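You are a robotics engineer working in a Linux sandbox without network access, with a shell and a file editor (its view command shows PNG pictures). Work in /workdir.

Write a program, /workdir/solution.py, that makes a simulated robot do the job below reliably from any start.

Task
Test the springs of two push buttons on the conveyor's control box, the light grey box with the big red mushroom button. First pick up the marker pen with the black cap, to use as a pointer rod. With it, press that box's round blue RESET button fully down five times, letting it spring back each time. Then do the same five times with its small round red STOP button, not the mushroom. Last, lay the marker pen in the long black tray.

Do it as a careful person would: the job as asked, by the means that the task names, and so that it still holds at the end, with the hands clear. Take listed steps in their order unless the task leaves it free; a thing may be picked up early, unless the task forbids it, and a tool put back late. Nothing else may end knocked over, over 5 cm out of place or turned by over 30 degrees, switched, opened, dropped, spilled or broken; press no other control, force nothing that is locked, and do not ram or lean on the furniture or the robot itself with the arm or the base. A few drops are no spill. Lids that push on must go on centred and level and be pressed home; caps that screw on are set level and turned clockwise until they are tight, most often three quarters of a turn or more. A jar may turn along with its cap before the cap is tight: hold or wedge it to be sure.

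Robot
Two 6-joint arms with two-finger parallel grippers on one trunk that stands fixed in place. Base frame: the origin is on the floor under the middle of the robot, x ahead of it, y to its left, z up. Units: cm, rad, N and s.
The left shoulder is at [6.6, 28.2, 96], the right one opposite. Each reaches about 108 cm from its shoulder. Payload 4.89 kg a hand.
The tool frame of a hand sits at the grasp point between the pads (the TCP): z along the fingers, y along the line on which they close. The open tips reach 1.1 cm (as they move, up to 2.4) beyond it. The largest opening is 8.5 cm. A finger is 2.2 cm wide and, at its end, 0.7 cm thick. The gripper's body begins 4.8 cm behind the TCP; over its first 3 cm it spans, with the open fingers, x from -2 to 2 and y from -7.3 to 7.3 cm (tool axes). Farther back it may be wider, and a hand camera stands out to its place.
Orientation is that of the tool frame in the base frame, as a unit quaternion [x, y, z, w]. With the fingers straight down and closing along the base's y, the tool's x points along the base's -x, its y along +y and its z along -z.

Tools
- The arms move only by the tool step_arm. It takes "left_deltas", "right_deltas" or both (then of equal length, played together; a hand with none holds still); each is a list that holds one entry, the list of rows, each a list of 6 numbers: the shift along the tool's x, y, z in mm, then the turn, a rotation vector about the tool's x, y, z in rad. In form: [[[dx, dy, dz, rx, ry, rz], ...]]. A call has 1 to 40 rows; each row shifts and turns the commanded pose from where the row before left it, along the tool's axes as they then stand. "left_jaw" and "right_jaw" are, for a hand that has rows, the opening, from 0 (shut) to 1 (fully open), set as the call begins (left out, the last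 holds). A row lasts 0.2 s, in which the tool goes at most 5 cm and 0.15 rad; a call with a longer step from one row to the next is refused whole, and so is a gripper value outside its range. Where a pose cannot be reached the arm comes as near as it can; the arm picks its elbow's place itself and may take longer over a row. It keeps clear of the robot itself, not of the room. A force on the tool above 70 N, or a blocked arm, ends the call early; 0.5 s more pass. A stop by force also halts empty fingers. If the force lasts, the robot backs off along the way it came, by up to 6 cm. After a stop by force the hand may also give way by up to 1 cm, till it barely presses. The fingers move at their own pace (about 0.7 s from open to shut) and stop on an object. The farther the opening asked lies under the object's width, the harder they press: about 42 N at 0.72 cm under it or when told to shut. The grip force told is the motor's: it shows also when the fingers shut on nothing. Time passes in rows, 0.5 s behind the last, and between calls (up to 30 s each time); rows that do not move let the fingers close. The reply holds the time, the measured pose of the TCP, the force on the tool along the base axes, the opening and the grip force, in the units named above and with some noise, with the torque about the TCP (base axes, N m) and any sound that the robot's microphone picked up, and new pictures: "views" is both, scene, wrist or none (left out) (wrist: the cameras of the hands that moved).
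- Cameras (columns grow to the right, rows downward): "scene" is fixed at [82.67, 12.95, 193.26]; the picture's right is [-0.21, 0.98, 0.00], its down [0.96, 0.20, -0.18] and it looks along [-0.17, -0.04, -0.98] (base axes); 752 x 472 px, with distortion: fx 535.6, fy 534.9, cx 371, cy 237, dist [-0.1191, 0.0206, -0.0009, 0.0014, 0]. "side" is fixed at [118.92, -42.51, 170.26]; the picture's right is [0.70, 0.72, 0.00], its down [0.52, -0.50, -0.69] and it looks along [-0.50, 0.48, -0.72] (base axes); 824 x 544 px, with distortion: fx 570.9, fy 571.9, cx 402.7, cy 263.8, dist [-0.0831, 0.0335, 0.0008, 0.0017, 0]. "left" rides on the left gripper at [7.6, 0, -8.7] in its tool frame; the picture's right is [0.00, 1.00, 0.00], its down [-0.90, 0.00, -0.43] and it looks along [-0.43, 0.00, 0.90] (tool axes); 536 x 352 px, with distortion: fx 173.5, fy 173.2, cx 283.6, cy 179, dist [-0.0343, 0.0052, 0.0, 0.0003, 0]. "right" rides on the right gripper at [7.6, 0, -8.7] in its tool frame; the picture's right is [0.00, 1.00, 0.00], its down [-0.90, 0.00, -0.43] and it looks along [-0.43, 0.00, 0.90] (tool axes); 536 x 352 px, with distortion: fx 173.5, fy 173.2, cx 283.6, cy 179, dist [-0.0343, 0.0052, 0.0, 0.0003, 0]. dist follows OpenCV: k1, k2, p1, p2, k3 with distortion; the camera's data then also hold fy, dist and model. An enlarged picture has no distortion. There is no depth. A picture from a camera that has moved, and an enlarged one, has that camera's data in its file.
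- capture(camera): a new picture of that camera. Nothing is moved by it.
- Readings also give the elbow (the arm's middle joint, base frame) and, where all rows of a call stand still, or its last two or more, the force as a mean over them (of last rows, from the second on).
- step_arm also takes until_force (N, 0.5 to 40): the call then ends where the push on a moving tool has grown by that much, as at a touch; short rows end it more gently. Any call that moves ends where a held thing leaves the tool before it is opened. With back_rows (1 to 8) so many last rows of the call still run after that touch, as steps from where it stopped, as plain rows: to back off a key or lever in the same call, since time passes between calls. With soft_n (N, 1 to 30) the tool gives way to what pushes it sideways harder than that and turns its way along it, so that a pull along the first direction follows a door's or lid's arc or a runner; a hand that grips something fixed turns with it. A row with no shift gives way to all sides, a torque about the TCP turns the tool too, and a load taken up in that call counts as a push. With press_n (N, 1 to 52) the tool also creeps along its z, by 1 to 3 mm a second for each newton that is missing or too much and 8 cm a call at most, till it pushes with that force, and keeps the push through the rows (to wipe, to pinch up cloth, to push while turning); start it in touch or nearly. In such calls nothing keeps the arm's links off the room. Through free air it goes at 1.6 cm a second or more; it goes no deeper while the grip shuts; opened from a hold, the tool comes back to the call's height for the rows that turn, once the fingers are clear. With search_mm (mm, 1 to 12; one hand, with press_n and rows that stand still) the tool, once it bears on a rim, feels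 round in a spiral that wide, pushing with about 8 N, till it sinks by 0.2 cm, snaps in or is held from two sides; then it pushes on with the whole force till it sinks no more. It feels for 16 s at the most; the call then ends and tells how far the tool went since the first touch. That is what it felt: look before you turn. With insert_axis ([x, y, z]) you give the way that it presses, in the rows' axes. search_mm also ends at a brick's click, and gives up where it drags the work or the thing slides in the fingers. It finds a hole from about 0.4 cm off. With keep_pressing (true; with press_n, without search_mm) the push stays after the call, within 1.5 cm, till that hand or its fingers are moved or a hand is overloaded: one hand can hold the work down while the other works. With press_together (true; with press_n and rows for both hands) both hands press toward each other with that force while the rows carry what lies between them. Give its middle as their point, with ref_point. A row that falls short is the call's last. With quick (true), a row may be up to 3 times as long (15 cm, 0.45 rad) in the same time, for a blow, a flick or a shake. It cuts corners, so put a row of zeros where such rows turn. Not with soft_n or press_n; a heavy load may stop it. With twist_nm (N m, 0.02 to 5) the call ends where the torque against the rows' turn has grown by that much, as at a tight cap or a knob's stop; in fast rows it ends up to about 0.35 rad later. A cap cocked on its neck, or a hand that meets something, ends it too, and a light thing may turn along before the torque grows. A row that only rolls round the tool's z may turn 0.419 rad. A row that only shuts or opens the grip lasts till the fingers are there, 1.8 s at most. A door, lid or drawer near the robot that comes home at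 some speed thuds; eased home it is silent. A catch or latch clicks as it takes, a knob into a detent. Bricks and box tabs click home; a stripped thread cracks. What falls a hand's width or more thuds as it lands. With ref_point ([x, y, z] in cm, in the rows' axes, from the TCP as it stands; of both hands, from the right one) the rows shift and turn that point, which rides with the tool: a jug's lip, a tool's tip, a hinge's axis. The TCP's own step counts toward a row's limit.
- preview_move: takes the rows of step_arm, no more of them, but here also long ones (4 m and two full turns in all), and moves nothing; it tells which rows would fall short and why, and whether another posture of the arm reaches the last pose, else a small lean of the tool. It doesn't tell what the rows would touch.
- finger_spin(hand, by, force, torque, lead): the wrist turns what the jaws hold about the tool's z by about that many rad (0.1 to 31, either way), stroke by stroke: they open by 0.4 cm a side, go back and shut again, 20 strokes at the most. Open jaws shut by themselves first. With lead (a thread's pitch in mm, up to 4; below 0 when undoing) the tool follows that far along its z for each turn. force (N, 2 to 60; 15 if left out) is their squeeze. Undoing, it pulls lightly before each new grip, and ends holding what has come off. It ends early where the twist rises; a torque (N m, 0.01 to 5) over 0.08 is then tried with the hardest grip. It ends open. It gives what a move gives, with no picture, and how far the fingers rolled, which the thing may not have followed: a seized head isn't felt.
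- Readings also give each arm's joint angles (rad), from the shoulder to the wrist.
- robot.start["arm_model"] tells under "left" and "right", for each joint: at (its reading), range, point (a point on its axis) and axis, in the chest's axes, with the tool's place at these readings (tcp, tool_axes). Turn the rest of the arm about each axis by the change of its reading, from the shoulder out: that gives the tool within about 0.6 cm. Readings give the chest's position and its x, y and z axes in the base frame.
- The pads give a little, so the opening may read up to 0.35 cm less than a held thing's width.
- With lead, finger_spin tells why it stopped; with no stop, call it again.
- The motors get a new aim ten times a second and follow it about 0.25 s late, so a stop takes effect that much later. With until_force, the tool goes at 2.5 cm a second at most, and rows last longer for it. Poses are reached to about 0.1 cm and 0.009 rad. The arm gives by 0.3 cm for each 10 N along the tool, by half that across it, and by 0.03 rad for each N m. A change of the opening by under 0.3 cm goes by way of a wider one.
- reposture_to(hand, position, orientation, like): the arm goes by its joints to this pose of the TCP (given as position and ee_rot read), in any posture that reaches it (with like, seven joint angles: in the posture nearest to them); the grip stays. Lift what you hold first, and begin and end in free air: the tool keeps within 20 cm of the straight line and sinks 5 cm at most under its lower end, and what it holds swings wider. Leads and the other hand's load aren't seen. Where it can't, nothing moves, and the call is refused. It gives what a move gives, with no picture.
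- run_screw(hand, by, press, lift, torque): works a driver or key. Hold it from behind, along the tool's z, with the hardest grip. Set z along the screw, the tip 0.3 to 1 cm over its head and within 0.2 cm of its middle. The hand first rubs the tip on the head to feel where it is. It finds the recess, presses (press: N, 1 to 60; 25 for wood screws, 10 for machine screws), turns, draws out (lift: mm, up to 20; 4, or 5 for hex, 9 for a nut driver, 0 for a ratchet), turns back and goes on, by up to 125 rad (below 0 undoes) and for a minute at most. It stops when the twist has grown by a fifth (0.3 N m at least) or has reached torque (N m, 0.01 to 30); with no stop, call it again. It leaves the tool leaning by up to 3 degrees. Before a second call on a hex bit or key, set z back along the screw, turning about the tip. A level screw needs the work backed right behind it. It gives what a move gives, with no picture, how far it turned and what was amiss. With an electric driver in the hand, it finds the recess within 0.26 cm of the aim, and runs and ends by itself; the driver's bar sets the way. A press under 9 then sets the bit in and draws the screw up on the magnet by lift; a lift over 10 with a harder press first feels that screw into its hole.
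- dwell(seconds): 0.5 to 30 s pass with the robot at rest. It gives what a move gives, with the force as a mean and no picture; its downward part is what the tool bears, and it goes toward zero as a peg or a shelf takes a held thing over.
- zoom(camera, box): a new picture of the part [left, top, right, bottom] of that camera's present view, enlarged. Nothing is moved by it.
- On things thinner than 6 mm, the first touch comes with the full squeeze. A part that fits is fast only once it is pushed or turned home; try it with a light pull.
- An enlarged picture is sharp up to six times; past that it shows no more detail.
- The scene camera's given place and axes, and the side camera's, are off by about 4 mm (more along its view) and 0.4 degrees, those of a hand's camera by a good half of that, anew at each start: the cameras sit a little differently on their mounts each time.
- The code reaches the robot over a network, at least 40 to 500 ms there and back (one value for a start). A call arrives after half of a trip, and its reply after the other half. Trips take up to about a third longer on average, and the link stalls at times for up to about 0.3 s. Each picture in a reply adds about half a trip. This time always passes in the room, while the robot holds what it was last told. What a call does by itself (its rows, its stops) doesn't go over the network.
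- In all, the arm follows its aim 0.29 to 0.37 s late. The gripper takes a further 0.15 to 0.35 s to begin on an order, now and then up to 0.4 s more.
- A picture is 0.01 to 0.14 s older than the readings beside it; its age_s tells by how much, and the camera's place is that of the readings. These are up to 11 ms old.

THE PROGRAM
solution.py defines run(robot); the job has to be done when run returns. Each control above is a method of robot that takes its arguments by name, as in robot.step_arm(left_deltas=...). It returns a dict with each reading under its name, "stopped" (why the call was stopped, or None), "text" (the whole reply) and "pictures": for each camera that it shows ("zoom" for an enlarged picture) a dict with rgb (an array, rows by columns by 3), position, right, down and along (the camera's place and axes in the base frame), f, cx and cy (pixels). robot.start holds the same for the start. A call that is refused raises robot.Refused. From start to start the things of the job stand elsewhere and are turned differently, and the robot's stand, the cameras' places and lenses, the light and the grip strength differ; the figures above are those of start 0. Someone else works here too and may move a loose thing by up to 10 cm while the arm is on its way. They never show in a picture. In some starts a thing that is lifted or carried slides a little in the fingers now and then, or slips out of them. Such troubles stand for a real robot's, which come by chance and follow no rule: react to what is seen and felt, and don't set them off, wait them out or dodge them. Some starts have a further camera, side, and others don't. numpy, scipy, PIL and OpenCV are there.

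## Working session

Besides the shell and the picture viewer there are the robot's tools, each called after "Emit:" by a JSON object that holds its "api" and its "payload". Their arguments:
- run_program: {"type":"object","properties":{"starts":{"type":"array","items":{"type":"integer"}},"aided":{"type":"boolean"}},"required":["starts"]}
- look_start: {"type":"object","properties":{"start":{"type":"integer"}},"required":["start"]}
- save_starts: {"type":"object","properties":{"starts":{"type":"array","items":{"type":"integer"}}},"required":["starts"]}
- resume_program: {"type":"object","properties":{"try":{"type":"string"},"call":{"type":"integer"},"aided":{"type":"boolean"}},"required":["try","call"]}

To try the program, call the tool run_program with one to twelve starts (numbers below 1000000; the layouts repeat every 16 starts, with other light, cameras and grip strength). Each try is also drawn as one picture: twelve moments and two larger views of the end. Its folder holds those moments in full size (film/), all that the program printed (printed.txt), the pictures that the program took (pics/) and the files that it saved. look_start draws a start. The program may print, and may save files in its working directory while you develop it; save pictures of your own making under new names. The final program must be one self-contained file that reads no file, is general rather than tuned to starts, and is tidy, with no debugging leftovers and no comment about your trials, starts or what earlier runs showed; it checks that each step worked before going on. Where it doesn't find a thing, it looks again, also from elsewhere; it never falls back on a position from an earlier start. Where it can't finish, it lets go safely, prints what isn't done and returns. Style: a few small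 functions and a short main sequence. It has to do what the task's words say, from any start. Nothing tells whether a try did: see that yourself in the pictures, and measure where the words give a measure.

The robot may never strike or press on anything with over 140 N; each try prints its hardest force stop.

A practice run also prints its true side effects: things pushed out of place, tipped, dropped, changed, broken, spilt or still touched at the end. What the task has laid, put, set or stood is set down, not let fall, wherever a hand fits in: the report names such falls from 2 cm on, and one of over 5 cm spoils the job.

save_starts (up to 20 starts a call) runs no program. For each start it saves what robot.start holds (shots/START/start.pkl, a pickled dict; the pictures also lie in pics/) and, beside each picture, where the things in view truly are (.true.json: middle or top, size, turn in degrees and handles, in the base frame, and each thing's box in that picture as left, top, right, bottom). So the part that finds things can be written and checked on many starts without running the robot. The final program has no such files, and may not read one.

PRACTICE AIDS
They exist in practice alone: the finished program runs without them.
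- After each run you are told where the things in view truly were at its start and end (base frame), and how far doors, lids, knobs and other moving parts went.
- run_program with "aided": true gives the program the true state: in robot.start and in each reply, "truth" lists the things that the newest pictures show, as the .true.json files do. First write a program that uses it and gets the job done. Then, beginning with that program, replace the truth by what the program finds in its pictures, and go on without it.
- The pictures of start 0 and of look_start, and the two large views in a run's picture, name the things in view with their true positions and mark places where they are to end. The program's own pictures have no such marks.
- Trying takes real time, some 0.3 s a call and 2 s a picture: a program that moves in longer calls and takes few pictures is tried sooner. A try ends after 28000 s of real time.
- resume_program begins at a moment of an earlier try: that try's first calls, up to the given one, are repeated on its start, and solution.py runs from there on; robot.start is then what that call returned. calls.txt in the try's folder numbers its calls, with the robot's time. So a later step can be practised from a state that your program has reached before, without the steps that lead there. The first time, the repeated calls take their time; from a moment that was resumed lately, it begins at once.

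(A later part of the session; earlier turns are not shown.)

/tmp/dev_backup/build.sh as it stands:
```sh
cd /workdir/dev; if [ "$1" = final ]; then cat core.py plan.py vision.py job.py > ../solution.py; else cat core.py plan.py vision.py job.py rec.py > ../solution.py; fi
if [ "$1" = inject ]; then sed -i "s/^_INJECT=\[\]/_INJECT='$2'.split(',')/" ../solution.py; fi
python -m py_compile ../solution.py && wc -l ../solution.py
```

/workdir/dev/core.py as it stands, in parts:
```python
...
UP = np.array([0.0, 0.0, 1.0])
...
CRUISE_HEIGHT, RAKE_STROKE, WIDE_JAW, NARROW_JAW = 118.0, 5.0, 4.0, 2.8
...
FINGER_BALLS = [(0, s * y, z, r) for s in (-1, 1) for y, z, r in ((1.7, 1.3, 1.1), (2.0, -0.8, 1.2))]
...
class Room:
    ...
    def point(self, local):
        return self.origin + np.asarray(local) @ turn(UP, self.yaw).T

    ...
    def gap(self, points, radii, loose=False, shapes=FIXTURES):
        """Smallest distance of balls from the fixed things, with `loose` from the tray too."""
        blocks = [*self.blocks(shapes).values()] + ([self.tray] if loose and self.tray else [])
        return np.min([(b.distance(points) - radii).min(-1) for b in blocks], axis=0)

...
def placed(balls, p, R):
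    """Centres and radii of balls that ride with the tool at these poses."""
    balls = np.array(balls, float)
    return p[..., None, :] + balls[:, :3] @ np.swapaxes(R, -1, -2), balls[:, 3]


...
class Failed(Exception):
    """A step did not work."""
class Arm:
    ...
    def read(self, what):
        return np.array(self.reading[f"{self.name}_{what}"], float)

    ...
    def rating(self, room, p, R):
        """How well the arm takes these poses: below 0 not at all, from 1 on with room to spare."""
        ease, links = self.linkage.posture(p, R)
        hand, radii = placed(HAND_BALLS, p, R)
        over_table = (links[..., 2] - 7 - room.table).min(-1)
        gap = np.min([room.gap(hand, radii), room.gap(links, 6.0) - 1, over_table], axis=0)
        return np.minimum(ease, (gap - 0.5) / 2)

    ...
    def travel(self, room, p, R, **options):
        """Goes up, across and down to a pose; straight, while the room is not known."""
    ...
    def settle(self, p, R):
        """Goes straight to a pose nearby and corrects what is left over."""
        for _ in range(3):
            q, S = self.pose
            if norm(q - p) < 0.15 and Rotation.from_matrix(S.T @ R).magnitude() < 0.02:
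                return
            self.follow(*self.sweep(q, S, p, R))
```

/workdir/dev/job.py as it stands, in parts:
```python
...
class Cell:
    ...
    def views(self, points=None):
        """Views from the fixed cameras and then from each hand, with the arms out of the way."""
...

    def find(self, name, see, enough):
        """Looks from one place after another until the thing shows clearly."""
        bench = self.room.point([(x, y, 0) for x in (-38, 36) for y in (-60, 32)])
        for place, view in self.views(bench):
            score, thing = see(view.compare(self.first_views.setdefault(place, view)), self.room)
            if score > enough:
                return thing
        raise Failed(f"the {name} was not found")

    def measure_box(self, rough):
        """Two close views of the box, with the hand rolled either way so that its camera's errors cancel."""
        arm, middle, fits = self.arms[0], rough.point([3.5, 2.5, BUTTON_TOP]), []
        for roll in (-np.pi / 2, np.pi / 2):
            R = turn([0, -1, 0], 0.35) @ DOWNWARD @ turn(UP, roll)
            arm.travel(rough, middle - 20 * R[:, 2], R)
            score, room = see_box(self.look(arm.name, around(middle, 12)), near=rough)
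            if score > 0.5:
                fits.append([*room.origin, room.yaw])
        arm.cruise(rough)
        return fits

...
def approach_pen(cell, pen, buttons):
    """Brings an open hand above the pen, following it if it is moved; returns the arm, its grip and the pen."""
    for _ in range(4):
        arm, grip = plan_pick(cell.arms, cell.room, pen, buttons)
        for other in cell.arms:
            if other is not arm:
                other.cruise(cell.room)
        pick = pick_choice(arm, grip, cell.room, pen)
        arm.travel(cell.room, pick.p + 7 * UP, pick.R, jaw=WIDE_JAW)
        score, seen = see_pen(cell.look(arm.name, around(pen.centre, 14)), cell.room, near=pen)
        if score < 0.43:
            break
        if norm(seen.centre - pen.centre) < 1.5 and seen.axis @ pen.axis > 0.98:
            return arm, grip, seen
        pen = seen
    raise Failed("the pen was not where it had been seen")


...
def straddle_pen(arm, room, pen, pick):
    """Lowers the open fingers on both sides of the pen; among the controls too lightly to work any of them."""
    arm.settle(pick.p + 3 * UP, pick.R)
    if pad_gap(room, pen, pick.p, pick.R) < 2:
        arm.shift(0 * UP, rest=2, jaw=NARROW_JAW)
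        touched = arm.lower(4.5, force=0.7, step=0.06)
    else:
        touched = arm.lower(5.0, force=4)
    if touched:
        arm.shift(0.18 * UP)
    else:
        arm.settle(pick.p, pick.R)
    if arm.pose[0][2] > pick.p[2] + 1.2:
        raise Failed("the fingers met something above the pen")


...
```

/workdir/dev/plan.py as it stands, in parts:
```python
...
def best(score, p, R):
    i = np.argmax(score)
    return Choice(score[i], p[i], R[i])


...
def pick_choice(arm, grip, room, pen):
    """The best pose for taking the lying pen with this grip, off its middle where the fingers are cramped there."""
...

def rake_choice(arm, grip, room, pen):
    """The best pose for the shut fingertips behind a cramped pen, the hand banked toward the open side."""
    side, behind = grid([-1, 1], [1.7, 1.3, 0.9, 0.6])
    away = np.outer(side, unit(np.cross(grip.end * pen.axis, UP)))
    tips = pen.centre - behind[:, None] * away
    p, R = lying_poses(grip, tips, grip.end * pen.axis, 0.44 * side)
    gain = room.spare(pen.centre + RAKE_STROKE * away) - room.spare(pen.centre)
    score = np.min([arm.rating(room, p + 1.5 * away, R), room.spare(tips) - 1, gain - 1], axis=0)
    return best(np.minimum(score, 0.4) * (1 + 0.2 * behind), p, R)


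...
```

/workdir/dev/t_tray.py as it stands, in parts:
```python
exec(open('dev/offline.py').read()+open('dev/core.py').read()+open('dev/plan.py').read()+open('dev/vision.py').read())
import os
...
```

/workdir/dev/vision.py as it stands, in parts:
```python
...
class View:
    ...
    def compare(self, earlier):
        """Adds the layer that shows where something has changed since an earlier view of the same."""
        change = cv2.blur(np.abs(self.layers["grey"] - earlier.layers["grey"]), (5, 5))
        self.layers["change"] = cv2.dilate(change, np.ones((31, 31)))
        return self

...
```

```bash
cd /workdir; cat dev/vision.py; cat dev/rec.py
```

```text
# ---- Seeing

class View:
    """An undistorted picture in which places of the room can be looked up."""

    def __init__(self, picture):
        self.position = np.array(picture["position"], float)
        self.axes = np.array([picture[k] for k in ("right", "down", "along")])
        self.f, self.middle = picture["f"], np.array([picture["cx"], picture["cy"]])
        rgb = picture["rgb"].astype(np.float32) + 8
        grey = rgb.mean(-1)
        cool = np.maximum(2 * rgb[..., 2] - rgb[..., 0], 0.7 * grey)  # lifts the bluish belt off the tray
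        self.layers = {"grey": grey / np.percentile(grey, 90), "cool": cool / np.percentile(cool, 90)}
        for i, tint in enumerate(("red", "green", "blue")):
            self.layers[tint] = np.clip(np.log(rgb[..., i] / np.delete(rgb, i, -1).max(-1)), 0, 0.5)

    def compare(self, earlier):
        """Adds the layer that shows where something has changed since an earlier view of the same."""
        change = cv2.blur(np.abs(self.layers["grey"] - earlier.layers["grey"]), (5, 5))
        self.layers["change"] = cv2.dilate(change, np.ones((31, 31)))
        return self

    def pixels(self, points):
        q = (points - self.position) @ self.axes.T
        return self.middle + self.f * q[..., :2] / np.maximum(q[..., 2:], 0.1)

    def sample(self, layer, points):
        """The layer's values at these places; NaN where they are out of sight."""
        rows_and_columns = np.moveaxis(self.pixels(points), -1, 0)[::-1]
        return ndimage.map_coordinates(self.layers[layer], rows_and_columns, order=1, cval=np.nan)

    def without(self, balls=((), ()), blocks=()):
        """This view with all that lies behind the balls and blocks left out."""
        rows, columns = self.layers["grey"].shape
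        pixels = np.stack(np.meshgrid(np.arange(1.5, columns, 4), np.arange(1.5, rows, 4)), -1)
        rays = unit(np.dstack([(pixels - self.middle) / self.f, np.ones(pixels.shape[:2])]) @ self.axes)
        hit = np.zeros(rays.shape[:2], bool)
        for centre, radius in zip(*balls):
            offset = centre - self.position
            if norm(offset) > radius + 0.5:
                hit |= rays @ offset > np.sqrt(offset @ offset - (radius + 0.4) ** 2)
        for block in blocks:
            hit |= block.hit(self.position, rays)
        hidden = cv2.resize(hit.astype(np.uint8), (columns, rows)) > 0
        view = copy.copy(self)
        view.layers = {name: np.where(hidden, np.nan, layer) for name, layer in self.layers.items()}
        return view


def seen_mean(values):
    """Mean along the last axis of what is in sight; 0 if nothing is."""
    return np.nansum(values, -1) / np.maximum(np.isfinite(values).sum(-1), 1)


def contrast(bright, dark, full):
    return np.tanh((bright - dark) / (bright + dark) / full)


def outline(view, layer, points, normals, height, reach):
    """The layer's values just inside and just outside the silhouette of an upright wall."""
    far = dot(normals, points - view.position) > 0
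    edge = points + height * far[..., None] * UP
    return view.sample(layer, edge - reach * normals), view.sample(layer, edge + reach * normals)


def box_match(view, x, reach):
    """How well control boxes at x, y, table height, yaw fit the picture (1 at best)."""
    R = turn(UP, x[:, 3])
    normals = heading(np.linspace(0, 2 * np.pi, 16, endpoint=False) + x[:, 3:])
    steps = []
    for tint, name in (("red", "STOP"), ("blue", "RESET"), ("green", "START")):
        foot = x[:, :3] + R @ BUTTONS[name] - BUTTON_HEIGHT * UP
        inside, outside = outline(view, tint, foot[:, None] + BUTTON_RADIUS * normals, normals, BUTTON_HEIGHT, reach)
        steps.append(2 * np.nan_to_num(inside - outside).mean(-1))
    mushroom = np.nan_to_num(view.sample("red", x[:, :3] + R @ MUSHROOM), nan=0.25)
    return (np.mean(steps, 0) + np.min(steps, 0)) / 2 - 2 * np.maximum(0.3 - mushroom, 0)


def tray_match(view, x, reach):
    """How well trays at x, y, z, yaw fit the picture (1 at best)."""
    rim = np.array([(a, s, 0, s) for a in np.linspace(-0.88, 0.88, 10) for s in (-1, 1)]
                   + [(s, a, s, 0) for a in np.linspace(-0.75, 0.75, 6) for s in (-1, 1)])
    axes = np.swapaxes(turn(UP, x[:, 3]), 1, 2)[:, :2]
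    points, normals = x[:, None, :3] + rim[:, :2] * TRAY_OUTER @ axes, rim[:, 2:] @ axes

    def grey(inward, height):
        return view.sample("grey", points - inward * normals + height * UP)

    inside, outside = outline(view, "cool", points, normals, TRAY_RIM, reach)
    floor = grey(2.2, TRAY_FLOOR)
    fit = 0.6 * contrast(outside, inside, 0.2) - 3 * np.maximum(inside - 0.6, 0)
    if reach < 0.8:
        wall = np.minimum(grey(0.65, 1.4), grey(0, 1.4))
        fit += 0.4 * np.nan_to_num(contrast(np.minimum(grey(0.2, TRAY_RIM), floor), wall, 0.1))
    uneven = np.clip(np.abs(np.log(floor[:, 2:] / floor[:, :-2])) - 0.08, 0, 0.5)
    return (np.nansum(fit, -1) / (0.6 * np.isfinite(fit).sum(-1) + 0.4 * len(rim))
            - 2 * seen_mean(np.clip(floor - 0.6, 0, 0.25)) - seen_mean(uneven))


def pen_match(view, centre, axis, reach, bare=(-PEN_HALF, PEN_HALF)):
    """How well pens with their caps along axis fit the picture (1 at best); `bare` is the part free of fingers."""
    side = unit(np.cross(axis, centre - view.position))
    axes = np.stack([axis, side, np.cross(axis, side)], 1)

    def grey(along, across, radius=0.0):
        s, t = np.broadcast_arrays(np.array(along, float)[:, None], np.array(across, float))
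        places = np.stack([s, t, np.sqrt(np.maximum(radius**2 - t**2, 0))], -1).reshape(-1, 3)
        return view.sample("grey", centre[:, None] + places @ axes).reshape(len(centre), *s.shape)

    def edge(at, toward, radius, full):
        pair = grey([at + toward * reach, at - toward * reach], np.linspace(-0.6, 0.6, 5) * radius, radius)
        return seen_mean(contrast(pair[:, 0], pair[:, 1], full))

    def flanks(along, radius):
        pairs = grey(along, [-radius - reach, -radius + reach, radius + reach, radius - reach])
        return seen_mean(np.swapaxes(contrast(pairs[..., ::2], pairs[..., 1::2], 0.3), 1, 2))

    barrel, cap = (s[(s > bare[0]) & (s < bare[1])] for s in (np.linspace(PLUG_EDGE + 0.7, CAP_EDGE - 0.7, 8),
                                                              np.linspace(CAP_EDGE + 0.7, PEN_HALF - 1, 7)))
    white, black = (np.sort(grey(s, [-0.4, 0, 0.4], PEN_RADIUS)) for s in (barrel, cap))
    stains = seen_mean(np.clip(0.7 - white[..., 1], 0, 0.3)) + seen_mean(np.clip(black[..., 1] - 0.45, 0, 0.3))
    stains += seen_mean(np.clip(np.abs(np.diff(black[..., 1])) - 0.05, 0, 0.2))
    sides = flanks(cap, PEN_RADIUS).sum(-1) + np.abs(flanks(barrel, BARREL_RADIUS)).sum(-1)
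    bands = edge(CAP_EDGE, -1, PEN_RADIUS, 0.6) + (bare[0] < PLUG_EDGE) * edge(PLUG_EDGE, 1, BARREL_RADIUS, 0.6)
    ends = sum(edge(end * PEN_HALF, end, END_RADIUS, 0.3) for end in (-1, 1) if end * PEN_HALF in bare)
    return (2 * bands + sides + ends) / 10 - 3 * stains


def gloss(view, centre, axis):
    """How plainly the pens' caps show lengthwise highlights (0 to 1), which tell them from the black tray."""
    side = unit(np.cross(axis, centre - view.position))
    places = np.stack(grid(np.linspace(CAP_EDGE + 1, PEN_HALF - 1, 5), np.linspace(-0.7, 0.7, 8)), -1)
    grey = view.sample("grey", centre[:, None] + places @ np.stack([axis, side], 1)).reshape(-1, 5, 8)
    return np.tanh(seen_mean(np.abs(np.median(np.diff(np.log(grey)), axis=1))) / 0.06)


def refine(match, x, spread, reach):
    """The best match near x: (score, x)."""
    random, mixing = np.random.default_rng(0), np.diag(spread)
    for _ in range(12):
        trials = np.vstack([x, x + random.normal(size=(400, len(x))) @ mixing])
        elite = trials[np.argsort(-match(trials, reach))[:30]]
        x = elite[:8].mean(0)
        mixing = np.linalg.cholesky(1.3 * np.cov(elite.T) + 0.15 * mixing.T @ mixing + 1e-12 * np.eye(len(x))).T
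    return match(x[None], reach)[0], x


def search(match, trials, spread, reaches):
    """Lets the best trials climb, judging edges over ever shorter reaches: (score, x) of the winner."""
    def scores(x, reach):
        return np.concatenate([match(part, reach) for part in np.array_split(x, len(x) // 3000 + 1)])

    if not len(trials):
        return -np.inf, None
    random, spread = np.random.default_rng(0), np.array(spread)
    x = trials[np.argsort(-scores(trials, reaches[0]))[:300]]
    for shrink, reach in zip(np.geomspace(1, 0.3, 6), np.geomspace(*reaches, 6)):
        steps = np.pad(random.normal(size=(len(x), 30, len(spread))), ((0, 0), (1, 0), (0, 0)))
        family = x[:, None] + steps * spread * shrink
        score = scores(np.concatenate(family), reach).reshape(len(x), -1)
        x = family[np.arange(len(x)), score.argmax(1)][np.argsort(-score.max(1))[:int(0.6 * len(x)) + 1]]
    return refine(match, x[0], 0.5 * spread, reaches[1])


def with_yaws(places, degrees):
    return np.column_stack([np.repeat(places, len(degrees), 0), np.tile(np.radians(degrees), len(places))])


def see_box(view, near=None):
    """The room as placed by the control box: (score, Room)."""
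    if near:
        places = near.origin + np.stack(grid(*[np.arange(-3, 3.1, 0.5)] * 3), -1)
    else:
        places = np.stack(grid(np.arange(40, 120, 0.6), np.arange(-60, 60, 0.6), np.arange(68, 93, 4.0)), -1)
    trials = with_yaws(places[view.sample("red", places + BUTTON_TOP * UP) > 0.25], np.arange(-45, 46, 9))
    score, x = search(partial(box_match, view), trials, [0.3, 0.3, 1, 0.05], (0.7, 0.2 if near else 0.35))
    return score, x is not None and Room(x[:3], x[3])


def see_tray(view, room, near=None):
    """The tray, on the table or on the conveyor: (score, Block). It takes clear signs to move it from `near`."""
    def match(seen, x, reach):
        moved = norm(x[:, :3] - near.centre) + 12 * np.abs(x[:, 3] - near.yaw) if near else 0
        return tray_match(seen, x, reach) - 0.12 * np.tanh((moved / 2.5) ** 2)

    found, conveyor = [], room.blocks()["conveyor"]
    yaws = np.degrees(near.yaw) + np.arange(-30, 31, 7.5) if near else np.arange(0, 180, 7.5)
    for level, seen in ((0, view.without(blocks=room.blocks().values())), (CONVEYOR_TOP, view)):
        places = room.point(np.stack(grid(np.arange(-34, 44, 1.5), np.arange(-62, 26, 1.5), [level]), -1))
        keep = conveyor.beyond(places) < 2 if level else conveyor.beyond(places) > -6
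        if near:
            keep &= norm(places - near.centre) < 12
        places = places[keep & ~(seen.sample("cool", places) > 0.8)]
        found.append(search(partial(match, seen), with_yaws(places, yaws), [0.6, 0.6, 0, 0.05], (1, 0.3)))
    low, high = found
    score, x = high if high[0] > low[0] + 0.16 else low  # the belt between its rails looks rather like a tray
    return score, x is not None and Block(x[:3], x[3], TRAY_OUTER, TRAY_RIM)


def see_pen(view, room, near=None):
    """The pen where it lies: (score, Pen). A close view `near` a known place also gives its height and slope."""
    def axis(x):
        return heading(x[..., 3]) * np.cos(x[..., 4:]) + UP * np.sin(x[..., 4:])

    def match(seen, x, reach):
        centre = x[:, :3]
        fit = pen_match(seen, centre, axis(x), reach) - 0.3 * (1 - gloss(seen, centre, axis(x)))
        black_on_black = 0.22 * (room.tray.beyond(centre) < -1)
        aloft = np.abs(centre[:, 2] - room.surface(centre) - PEN_RADIUS)
        return fit + black_on_black - 0.06 * np.tanh(aloft) - 0.3 * np.abs(x[:, 4])

    places = room.point(np.stack(grid(np.arange(-38, 40, 0.6), np.arange(-70, 45, 0.6), [0]), -1))
    places[:, 2] = room.surface(places) + PEN_RADIUS
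    away = norm((places - near.centre)[:, :2]) if near else 0
    raised = places[:, 2] > room.table + 2
    # The labels and rails on the fixtures look much like pens: there, only what is new counts.
    arrived = away < 3 if near else (view.sample("change", places) > 0.25) | (room.tray.beyond(places) < -1)
    low = view.without(blocks=[b._replace(half=b.half + 0.7) for b in room.blocks().values()])
    spread = [0.3, 0.3, 0.6, 0.05, 0.06] if near else [0.3, 0.3, 0, 0.05, 0]
    found = []
    for keep, seen in ((~raised & (away < 13), low), (raised & arrived, view)):
        trials = with_yaws(places[keep & (seen.sample("grey", places) > 0.5)], np.arange(0, 360, 7.5))
        trials = np.pad(trials[seen.sample("grey", trials[:, :3] + 4 * heading(trials[:, 3])) < 0.5], ((0, 0), (0, 1)))
        found.append(search(partial(match, seen), trials, spread, (0.5, 0.15 if near else 0.3)))
    score, x = max(found, key=lambda f: f[0])
    return score, x is not None and Pen(x[:3], axis(x))


def see_grip(view, pose, planned):
    """How the pen sits in the fingers: (score, Grip). It takes clear signs to turn it from the planned grip."""
    (p, R), across = pose, np.array([0.0, 1.0, 0.0])
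    back = np.cross(across, planned.axis)

    def pens(x):
        axis = turn(across, x[:, 2]) @ planned.axis
        return planned.centre + x[:, 1:2] * back + x[:, :1] * axis, axis

    def match(x, reach):
        centre, axis = pens(x)
        centre, axis = centre + x[:, 3:4] * across, unit(axis + x[:, 4:] * across)
        bare = sorted([planned.end * 2.3, planned.end * PEN_HALF])
        fit = pen_match(view, p + centre @ R.T, planned.end * axis @ R.T, reach, bare)
        return fit - 0.01 * np.sum((x / [2.0, 0.2, 0.4, 0.3, 0.02]) ** 2, axis=1) - 0.08 * np.tanh((x[:, 2] / 0.1) ** 2)

    trials = np.stack(grid(np.arange(-4, 4, 0.2), [0], np.arange(-0.4, 0.41, 0.1), [-0.2, 0, 0.2], [0]), -1)
    score, x = search(match, trials, [0.15, 0.1, 0.04, 0.1, 0.01], (0.3, 0.1))
    centre, axis = pens(x[None])
    return score, Grip(centre[0], axis[0], planned.end)


# ---- development recorder
import pickle as _pk, time as _tm, traceback as _tb
_INJECT=[]
_LOG=open('log.txt','w'); _S=[]; _T={}
def _log(*a): print(*a,file=_LOG,flush=True)
def _r(v,n=2): return np.round(np.array(v,float),n).tolist()
class _Robot:
    def __init__(s,r): s.r=r; s.start=r.start; s.Refused=r.Refused; s.n=0; s._t(r.start)
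    def _t(s,x):
        for t in x.get('truth') or []: _T[t['name']]=t
        s.clock=x.get('clock',getattr(s,'clock',0))
    def inject(s,k):
        h='left' if 'left_deltas' in k else 'right'; rows=k[h+'_deltas'][0]
        if k.get(h+'_jaw')==0: s.held=True; s.long=0; s.pressed=0
        if 'press_n' in k: s.pressed+=1; return
        if not s.held or s.done or len(k)>1: return
        stage,f=s.plan
        if stage=='carry' and len(rows)>10 or stage=='press' and s.pressed>=1+int(f*9) or stage=='tray' and s.pressed>=10 and len(rows)>8:
            s.done=True; n=max(1,int(len(rows)*(0.6+0.4*f if stage=='carry' else f if stage=='tray' else 1)))
            s.r.step_arm(**{h+'_deltas':[rows[:n]]})
            s.r.step_arm(**{h+'_deltas':[[[0]*6]*3],h+'_jaw':0.4})
            x=s.r.step_arm(**{h+'_deltas':[[[0]*6]*4],h+'_jaw':0.0}); s._t(x)
            _log('>>> INJECTED',stage,round(f,2),x[h+'_position'],x[h+'_gripper_width']); return x
    def step_arm(s,**k):
        if _INJECT and _INJECT not in (['place'],['onbox']):
            if not hasattr(s,'plan'):
                g=np.random.default_rng(int(s.start['pictures']['scene']['rgb'].sum())); s.plan=(g.choice(_INJECT),g.random()); s.held=s.done=False; s.pressed=0
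            x=s.inject(k)
            if x: return x
        s.n+=1; x=s.r.step_arm(**k); s._t(x); h='left' if 'left_deltas' in k else 'right'
        o={a:b for a,b in k.items() if 'deltas' not in a and a!='insert_axis'}
        if o or x['stopped'] or x.get('heard'):
            t=_T.get('marker pen',{})
            _log(f"  #{s.n} t={x['clock']} {h} {len(k[h+'_deltas'][0])} {o} p={x[h+'_position']} F={x[h+'_force']} w={x[h+'_gripper_width']} {x.get('heard') or ''} {(x['stopped'] or '')[:60]}",t.get('centre',''),[(_T.get(n) or {}).get('now') for n in ('reset button','belt stop button')] if 'press_n' in o else '')
        return x
    def zoom(s,**k):
        s.n+=1; x=s.r.zoom(**k); s._t(x); s.last=dict(n=s.n,cam=k['camera'],pic=x['pictures']['zoom'],truth=dict(_T)); return x
def _true_pen():
    t=_T.get('marker pen')
    if not t: return None
    lo,hi=t['foot_top_z']; return t
def _wrap(name):
    f=globals()[name]
    def g(view,*a,**k):
        t0=_tm.time(); score,th=f(view,*a,**k); txt=''
        if th and _T:
            if name=='see_box': txt=f"err {_r(th.origin-np.array(_T['belt stop button']['centre'])+[0,0,6.8])} yaw {np.degrees(th.yaw):.1f}"
            if name=='see_tray': t=_T['black parts tray']; txt=f"err {_r(th.centre-t['top']+[0,0,.4])} {(np.degrees(th.yaw)-t['yaw']+90)%180-90:.1f}"
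            if name=='see_pen': t=_T['marker pen']; txt=f"err {_r(th.centre-t['centre'])} {(np.degrees(np.arctan2(th.axis[1],th.axis[0]))-t['yaw']+180)%360-180:.1f} pitch {np.degrees(th.axis[2]):.1f} true {t['centre']} {t['yaw']} {t.get('tilt')}"
            if name=='see_grip':
                t=_T['marker pen']; p,R=a[0]; d=th.centre-R.T@(t['centre']-p)
                txt=f"err along {d@th.axis:.2f} back {d@np.cross([0,1,0],th.axis):.2f} y {d[1]:.2f} tilt est {np.degrees(np.arcsin(abs((R@th.axis)[2]))):.1f} true {t.get('tilt')} yaw {t['yaw']}"
        if th:
            if name=='see_box': txt+=f" at {_r(th.origin)}"
            if name=='see_tray': txt+=f" at {_r(th.centre,1)} {np.degrees(th.yaw):.0f}"
            if name=='see_pen': txt+=f" at {_r(th.centre,1)} {_r(th.axis)}"
            if name=='see_grip': txt+=f" | slide {(th.centre-PINCH)@th.axis:.2f} lean {np.degrees(np.arctan2(th.axis[2],th.axis[0])):.1f} end {th.end}"
        _log(f"#{_RB.last['n']} {name} {_RB.last['cam']} {score:.2f} {txt} ({_tm.time()-t0:.1f}s)")
        _S.append(dict(_RB.last,fn=name,pos=view.position,args=[tuple(x) if isinstance(x,tuple) else dict(origin=x.origin,yaw=x.yaw,tray=x.tray and tuple(x.tray)) for x in (*a,*k.values())]))
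        return score,th
    globals()[name]=g
for _n in ('see_box','see_tray','see_pen','see_grip'): _wrap(_n)
_run=run
_pb=press_buttons
def press_buttons(cell,arm,presses):
    if _INJECT not in (['place'],['onbox']) or _T.get('placed'): return _pb(cell,arm,presses)
    _T['placed']=1; room=cell.room; g=np.random.default_rng(int(_RB.start['pictures']['scene']['rgb'].sum()))
    for _ in range(50):
        kind=g.choice(['front','front','side','in','out']); h=6.5
        if _INJECT==['onbox']: kind='top'; c=room.point([g.uniform(-3,8),g.uniform(-3,6),6.9]); yaw=g.choice([np.pi/2+g.normal()*.3,g.uniform(0,np.pi)]); h=4.8
        if kind=='front': c=room.point([-5-g.uniform(1.6,4.2),g.uniform(-5,12),.9]); yaw=np.pi/2+g.normal()*.1
        if kind=='side': c=room.point([g.uniform(-4,0),-10-g.uniform(1.8,4),.9]); yaw=g.normal()*.08
        if kind in('in','out'):
            t=room.tray; v=g.choice([-1,1])*(g.uniform(4,5.1) if kind=='in' else g.uniform(8.2,9.4)); c=t.centre+turn(UP,t.yaw)@[g.uniform(-5,5),v,1.3 if kind=='in' else .9]; yaw=t.yaw; h=2.5
            if t.centre[2]>85 or room.gap(c[None],0)<7 or c[0]<48: continue
        elif kind!='top' and room.tray.beyond(c)<6: continue
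        for f in (0,np.pi):
            p,R=lying_poses(arm.grip,c+h*UP,heading(np.array(yaw+f)),np.array(0.))
            if arm.rating(room,p,R)>.3:
                arm.travel(room,p+2*UP,R); arm.settle(p,R); arm.release(); _log('>>> PLACED',kind,_r(c-room.origin),_r(np.degrees(yaw))); raise Failed('placed')
def print(*a,**k):
    import builtins
    builtins.print(*a,**k)
    if 'file' not in k: builtins.print('>>>',*a,file=_LOG,flush=True)
def run(robot):
    global _RB
    _RB=_Robot(robot)
    try: _run(_RB)
    finally: _pk.dump(_S,open('S.pkl','wb'))
```

```bash
cd /workdir; python - <<'E'
import re
p='dev/job.py'; s=open(p).read()
old=s[s.index('    def find(self, name, see, enough):'):s.index('    def measure_box')]
new='''    def find(self, name, see, enough):
        """Looks from one place after another until the thing shows clearly; else takes the best fair sighting."""
        bench, sightings = self.room.point([(x, y, 0) for x in (-38, 36) for y in (-60, 32)]), []
        for place, view in self.views(bench):
            sightings.append(see(view.compare(self.first_views.setdefault(place, view)), self.room))
            if sightings[-1][0] > enough:
                break
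        score, thing = max(sightings, key=lambda sighting: sighting[0])
        if score < 0.8 * enough:
            raise Failed(f"the {name} was not found")
        return thing

'''
s=s.replace(old,new)
s=s.replace('''        pick = pick_choice(arm, grip, cell.room, pen)
        arm.travel(cell.room, pick.p + 7 * UP, pick.R, jaw=WIDE_JAW)
''','''        hover = hover_choice(arm, grip, cell.room, pen)
        arm.travel(cell.room, hover.p, hover.R, jaw=WIDE_JAW)
''')
s=s.replace('''    arm.settle(pick.p + 3 * UP, pick.R)
    if pad_gap''','''    for height in (7, 3):
        arm.settle(pick.p + height * UP, pick.R)
    if pad_gap''')
open(p,'w').write(s)
p='dev/plan.py'; s=open(p).read()
s=s.replace('''def rake_choice(''','''def hover_choice(arm, grip, room, pen):
    """The best pose for a close look before taking the pen: above its middle, where the hand hides least of it."""
    pick, share = pick_choice(arm, grip, room, pen), np.linspace(0, 1, 7)
    p = pick.p + 7 * UP + np.outer(share, pen.centre - pick.p - pick.R @ grip.centre)
    R = np.repeat(pick.R[None], len(share), 0)
    clear = np.minimum(arm.rating(room, p, R), room.gap(*placed(FINGER_BALLS, p, R)))
    return best(np.minimum(clear, 0.3) + 0.1 * share, p, R)


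def rake_choice(''')
open(p,'w').write(s)
E
sh dev/build.sh inject carry; cat dev/sumlog.py; ls
```

```text
1065 ../solution.py
import sys,re,glob
for run in sys.argv[1:]:
  for d in sorted(glob.glob(f'/workdir/runs/{run}_start*'),key=lambda p:int(p.split('start')[-1])):
    L=open(d+'/log.txt').read().splitlines()
    sc=lambda k:[float(l.split()[3]) for l in L if l.startswith('#') and l.split()[1]==k]
    g=[l for l in L if 'see_grip' in l]
    sl=[float(re.search(r'slide (\S+)',l)[1]) for l in g]; ln=[float(re.search(r'lean (\S+)',l)[1]) for l in g]
    pr=[l for l in L if 'press_n' in l]
    print(d.split('/')[-1],'box',sc('see_box'),'tray',sc('see_tray'),'pen',sc('see_pen'),f"grip {min(sc('see_grip') or [0])} slide {min(sl or [0])}..{max(sl or [0])} lean {min(ln or [0])}..{max(ln or [0])}",g and g[0].split()[2],g and g[0][-13:-7],'presses',len(pr),'clicks',sum('click' in l for l in pr))
    for i,l in enumerate(L):
        if l.startswith('>>>') and 'Done' not in l: print('     ',L[i-1][:170]); print('     ',l[:120])
__pycache__
dev
pics
runs
shots
solution.py
start0
summ.py
```

Emit:
{"api": "run_program", "payload": {"starts": [28,29,30,26], "aided": true}}

```text
start 28: the program ran to its end; ended at 307 s after 119 calls; force stops 0; side effects: none; picture: runs/027_start28/film.png
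truly, at the start (base frame, cm): marker pen middle [50.4, 25.9, 80.9], turned -40.0 degrees; reset button middle [81.2, 21.0, 86.8], slid to -0.0 (shut 0.0, open 0.4); belt stop button middle [74.0, 21.0, 86.8], slid to -0.0 (shut 0.0, open 0.4); black parts tray top [80.5, -11.2, 80.4], turned 144.0 degrees; main switch middle [74.5, 33.5, 87.4], turned to 90.0 degrees (shut 0.0, open 90.0); belt start button middle [74.0, 26.5, 86.8], slid to -0.0 (shut 0.0, open 0.4); kitchen scale tare button middle [71.4, 44.5, 81.9], slid to -0.0 (shut 0.0, open 0.2); belt direction switch middle [72.8, 15.0, 88.6], turned to -25.0 degrees (shut -25.0, open 25.0); emergency stop button middle [83.5, 33.5, 88.9], slid to 0.0 (shut 0.0, open 0.8); belt speed dial middle [81.2, 26.5, 87.2], turned to 90.0 degrees (shut 0.0, open 180.0); shuttle switch middle [80.3, 15.0, 88.6], turned to -25.0 degrees (shut -25.0, open 25.0)
truly, at the end (base frame, cm): marker pen middle [75.6, -7.8, 81.3], turned -59.0 degrees; reset button middle [81.2, 21.0, 86.8], slid to -0.0 (shut 0.0, open 0.4); belt stop button middle [74.0, 21.0, 86.8], slid to -0.0 (shut 0.0, open 0.4); black parts tray top [80.5, -11.2, 80.4], turned 144.0 degrees; radio module middle [53.9, -40.0, 81.5], turned -90.0 degrees
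truly, parts that move: reset button slides from 0 (shut) to 4 (open) mm: -0 at the start, -0 to 4 on the way, -0 at the end; belt stop button slides from 0 (shut) to 4 (open) mm: -0 at the start, -0 to 4 on the way, -0 at the end; main switch turns from 0 (shut) to 90 (open) degrees: 90 at the start, 90 to 90 on the way, 90 at the end; belt start button slides from 0 (shut) to 4 (open) mm: -0 at the start, -0 to -0 on the way, -0 at the end; kitchen scale tare button slides from 0 (shut) to 2 (open) mm: -0 at the start, -0 to -0 on the way, -0 at the end; belt direction switch turns from -25 (shut) to 25 (open) degrees: -25 at the start, -25 to -25 on the way, -25 at the end; emergency stop button slides from 0 (shut) to 8 (open) mm: 0 at the start, 0 to 0 on the way, 0 at the end; belt speed dial turns from 0 (shut) to 180 (open) degrees: 90 at the start, 90 to 90 on the way, 90 at the end
Trying again: the pen slipped out of the fingers
Trying again: RESET cannot be pressed with this grip
Done.

start 29: the program ran to its end; ended at 1146 s after 254 calls; force stops 0; side effects: marker was dropped, not set down; marker pen was let fall 9 cm into its place; picture: runs/027_start29/film.png
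truly, at the start (base frame, cm): marker pen middle [55.0, -1.1, 80.9], turned -171.0 degrees; reset button middle [91.2, 11.0, 86.8], slid to -0.0 (shut 0.0, open 0.4); belt stop button middle [84.0, 11.0, 86.8], slid to -0.0 (shut 0.0, open 0.4); black parts tray top [78.4, -22.9, 80.4], turned -39.0 degrees; main switch middle [84.5, 23.5, 87.4], turned to 90.0 degrees (shut 0.0, open 90.0); parts tray middle [78.4, -22.9, 81.1], turned -39.0 degrees; kitchen scale tare button middle [81.4, 34.5, 81.9], slid to -0.0 (shut 0.0, open 0.2); belt start button middle [84.0, 16.5, 86.8], slid to -0.0 (shut 0.0, open 0.4); radio module middle [53.6, -50.0, 81.5], turned -90.0 degrees; emergency stop button middle [93.5, 23.5, 88.9], slid to 0.0 (shut 0.0, open 0.8); belt direction switch middle [82.8, 5.0, 88.6], turned to -25.0 degrees (shut -25.0, open 25.0)
truly, at the end (base frame, cm): marker pen middle [90.9, 11.2, 94.1], turned -11.0 degrees; reset button middle [91.2, 11.0, 86.8], slid to -0.0 (shut 0.0, open 0.4); belt stop button middle [84.0, 11.0, 86.8], slid to -0.0 (shut 0.0, open 0.4); black parts tray top [78.4, -22.9, 80.4], turned -39.0 degrees; radio module middle [53.6, -50.0, 81.5], turned -90.0 degrees
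truly, parts that move: reset button slides from 0 (shut) to 4 (open) mm: -0 at the start, -0 to -0 on the way, -0 at the end; belt stop button slides from 0 (shut) to 4 (open) mm: -0 at the start, -0 to -0 on the way, -0 at the end; main switch turns from 0 (shut) to 90 (open) degrees: 90 at the start, 90 to 90 on the way, 90 at the end; kitchen scale tare button slides from 0 (shut) to 2 (open) mm: -0 at the start, -0 to -0 on the way, -0 at the end; belt start button slides from 0 (shut) to 4 (open) mm: -0 at the start, -0 to -0 on the way, -0 at the end; emergency stop button slides from 0 (shut) to 8 (open) mm: 0 at the start, 0 to 0 on the way, 0 at the end; belt direction switch turns from -25 (shut) to 25 (open) degrees: -25 at the start, -25 to -25 on the way, -25 at the end; shuttle switch turns from -25 (shut) to 25 (open) degrees: -25 at the start, -25 to -25 on the way, -25 at the end
Trying again: the pen slipped out of the fingers
Trying again: the pen was not found
Trying again: the pen was not found
Trying again: the pen was not found
Trying again: the pen was not where it had been seen
Trying again: the pen lies where no hand can take it
Trying again: the pen was not where it had been seen
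Trying again: the pen was not where it had been seen
Trying again: the pen was not found
Trying again: the pen was not where it had been seen
Trying again: the pen was not where it had been seen
Trying again: the pen was not found
Trying again: the pen was not where it had been seen
Trying again: the pen lies where no hand can take it
Trying again: the pen was not where it had been seen
Not done: presses left ['RESET', 'RESET', 'RESET', 'RESET', 'RESET', 'STOP', 'STOP', 'STOP', 'STOP', 'STOP']; the pen was not seen to lie in the tray.

start 30: the program ran to its end; ended at 217 s after 93 calls; force stops 0; side effects: none; picture: runs/027_start30/film.png
truly, at the start (base frame, cm): marker pen middle [60.5, 14.0, 80.9], turned -57.0 degrees; reset button middle [81.2, 16.0, 86.8], slid to -0.0 (shut 0.0, open 0.4); belt stop button middle [74.0, 16.0, 86.8], slid to -0.0 (shut 0.0, open 0.4); black parts tray top [67.9, -22.8, 80.4], turned 62.0 degrees; parts tray middle [67.9, -22.8, 81.1], turned 62.0 degrees; belt direction switch middle [72.8, 10.0, 88.6], turned to -25.0 degrees (shut -25.0, open 25.0); shuttle switch middle [80.3, 10.0, 88.6], turned to -25.0 degrees (shut -25.0, open 25.0); main switch middle [74.5, 28.5, 87.4], turned to 90.0 degrees (shut 0.0, open 90.0); belt start button middle [74.0, 21.5, 86.8], slid to -0.0 (shut 0.0, open 0.4)
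truly, at the end (base frame, cm): marker pen middle [67.5, -22.7, 81.2], turned -117.0 degrees; reset button middle [81.2, 16.0, 86.8], slid to -0.0 (shut 0.0, open 0.4); belt stop button middle [74.0, 16.0, 86.8], slid to -0.0 (shut 0.0, open 0.4); black parts tray top [67.9, -22.8, 80.4], turned 62.0 degrees; radio module middle [46.5, -45.0, 81.5], turned -90.0 degrees
truly, parts that move: reset button slides from 0 (shut) to 4 (open) mm: -0 at the start, -0 to 4 on the way, -0 at the end; belt stop button slides from 0 (shut) to 4 (open) mm: -0 at the start, -0 to 4 on the way, -0 at the end; belt direction switch turns from -25 (shut) to 25 (open) degrees: -25 at the start, -25 to -25 on the way, -25 at the end; shuttle switch turns from -25 (shut) to 25 (open) degrees: -25 at the start, -25 to -25 on the way, -25 at the end; main switch turns from 0 (shut) to 90 (open) degrees: 90 at the start, 90 to 90 on the way, 90 at the end; belt start button slides from 0 (shut) to 4 (open) mm: -0 at the start, -0 to -0 on the way, -0 at the end; belt speed dial turns from 0 (shut) to 180 (open) degrees: 90 at the start, 89.7 to 90 on the way, 89.7 at the end; emergency stop button slides from 0 (shut) to 8 (open) mm: 0 at the start, 0 to 0 on the way, 0 at the end
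Trying again: the pen slipped out of the fingers
Done.

start 26: the program ran to its end; ended at 311 s after 117 calls; force stops 0; side effects: none; picture: runs/027_start26/film.png
truly, at the start (base frame, cm): marker pen middle [59.9, 22.1, 80.9], turned 9.0 degrees; reset button middle [86.2, 21.0, 86.8], slid to -0.0 (shut 0.0, open 0.4); belt stop button middle [79.0, 21.0, 86.8], slid to -0.0 (shut 0.0, open 0.4); black parts tray top [57.0, 2.0, 80.4], turned 1.0 degrees; parts tray middle [57.0, 2.0, 81.1], turned 1.0 degrees; main switch middle [79.5, 33.5, 87.4], turned to 90.0 degrees (shut 0.0, open 90.0); kitchen scale tare button middle [76.4, 44.5, 81.9], slid to -0.0 (shut 0.0, open 0.2)
truly, at the end (base frame, cm): marker pen middle [57.3, 2.4, 81.3], turned 170.0 degrees; reset button middle [86.2, 21.0, 86.8], slid to -0.0 (shut 0.0, open 0.4); belt stop button middle [79.0, 21.0, 86.8], slid to -0.0 (shut 0.0, open 0.4); black parts tray top [57.0, 2.0, 80.4], turned 1.0 degrees; radio module middle [49.5, -40.0, 81.5], turned -90.0 degrees
truly, parts that move: reset button slides from 0 (shut) to 4 (open) mm: -0 at the start, -0 to 4 on the way, -0 at the end; belt stop button slides from 0 (shut) to 4 (open) mm: -0 at the start, -0 to 4 on the way, -0 at the end; main switch turns from 0 (shut) to 90 (open) degrees: 90 at the start, 90 to 90 on the way, 90 at the end; kitchen scale tare button slides from 0 (shut) to 2 (open) mm: -0 at the start, -0 to -0 on the way, -0 at the end; belt direction switch turns from -25 (shut) to 25 (open) degrees: -25 at the start, -25 to -25 on the way, -25 at the end; belt start button slides from 0 (shut) to 4 (open) mm: -0 at the start, -0 to -0 on the way, -0 at the end; shuttle switch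 turns from -25 (shut) to 25 (open) degrees: -25 at the start, -25 to -25 on the way, -25 at the end; belt speed dial turns from 0 (shut) to 180 (open) degrees: 90 at the start, 90 to 90 on the way, 90 at the end
Trying again: the pen slipped out of the fingers
Trying again: RESET cannot be pressed with this grip
Done.
```

```bash
cd /workdir; for d in runs/0*; do if grep -q "slipped" $d/printed.txt 2>/dev/null && ! grep -q INJECTED $d/log.txt 2>/dev/null; then echo "$d $(grep -c slipped $d/printed.txt) $(tail -1 $d/printed.txt | cut -c1-40)"; fi; done; ls runs | cut -c1-3 | sort | uniq -c | tr '\n' ' '
```

```text
runs/010_start0 1 Not done: presses left []; the pen was n
runs/012_start2 1 Done.
runs/012_start3 3 Not done: presses left []; the pen was n
runs/014_start15 1 Done.
runs/017_start39 1 Done.
runs/020_start75 1 Done.
runs/020_start76 1 Done.
runs/020_start78 1 Done.
runs/021_start1 1 Done.
runs/021_start72 1 Done.
runs/023_start1016 1 Done.
runs/023_start1020 2 Not done: presses left ['RESET', 'RESET'
runs/023_start1023 2 Done.
runs/025_start19 1 Done.
runs/025_start20 1 Done.
      1 002       1 003       4 004       3 005       6 009       1 010       1 011       6 012      10 013       3 014      12 015       8 016      12 017      12 018      12 019       8 020       4 021      12 022      12 023       2 024       8 025       8 026       4 027 
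```

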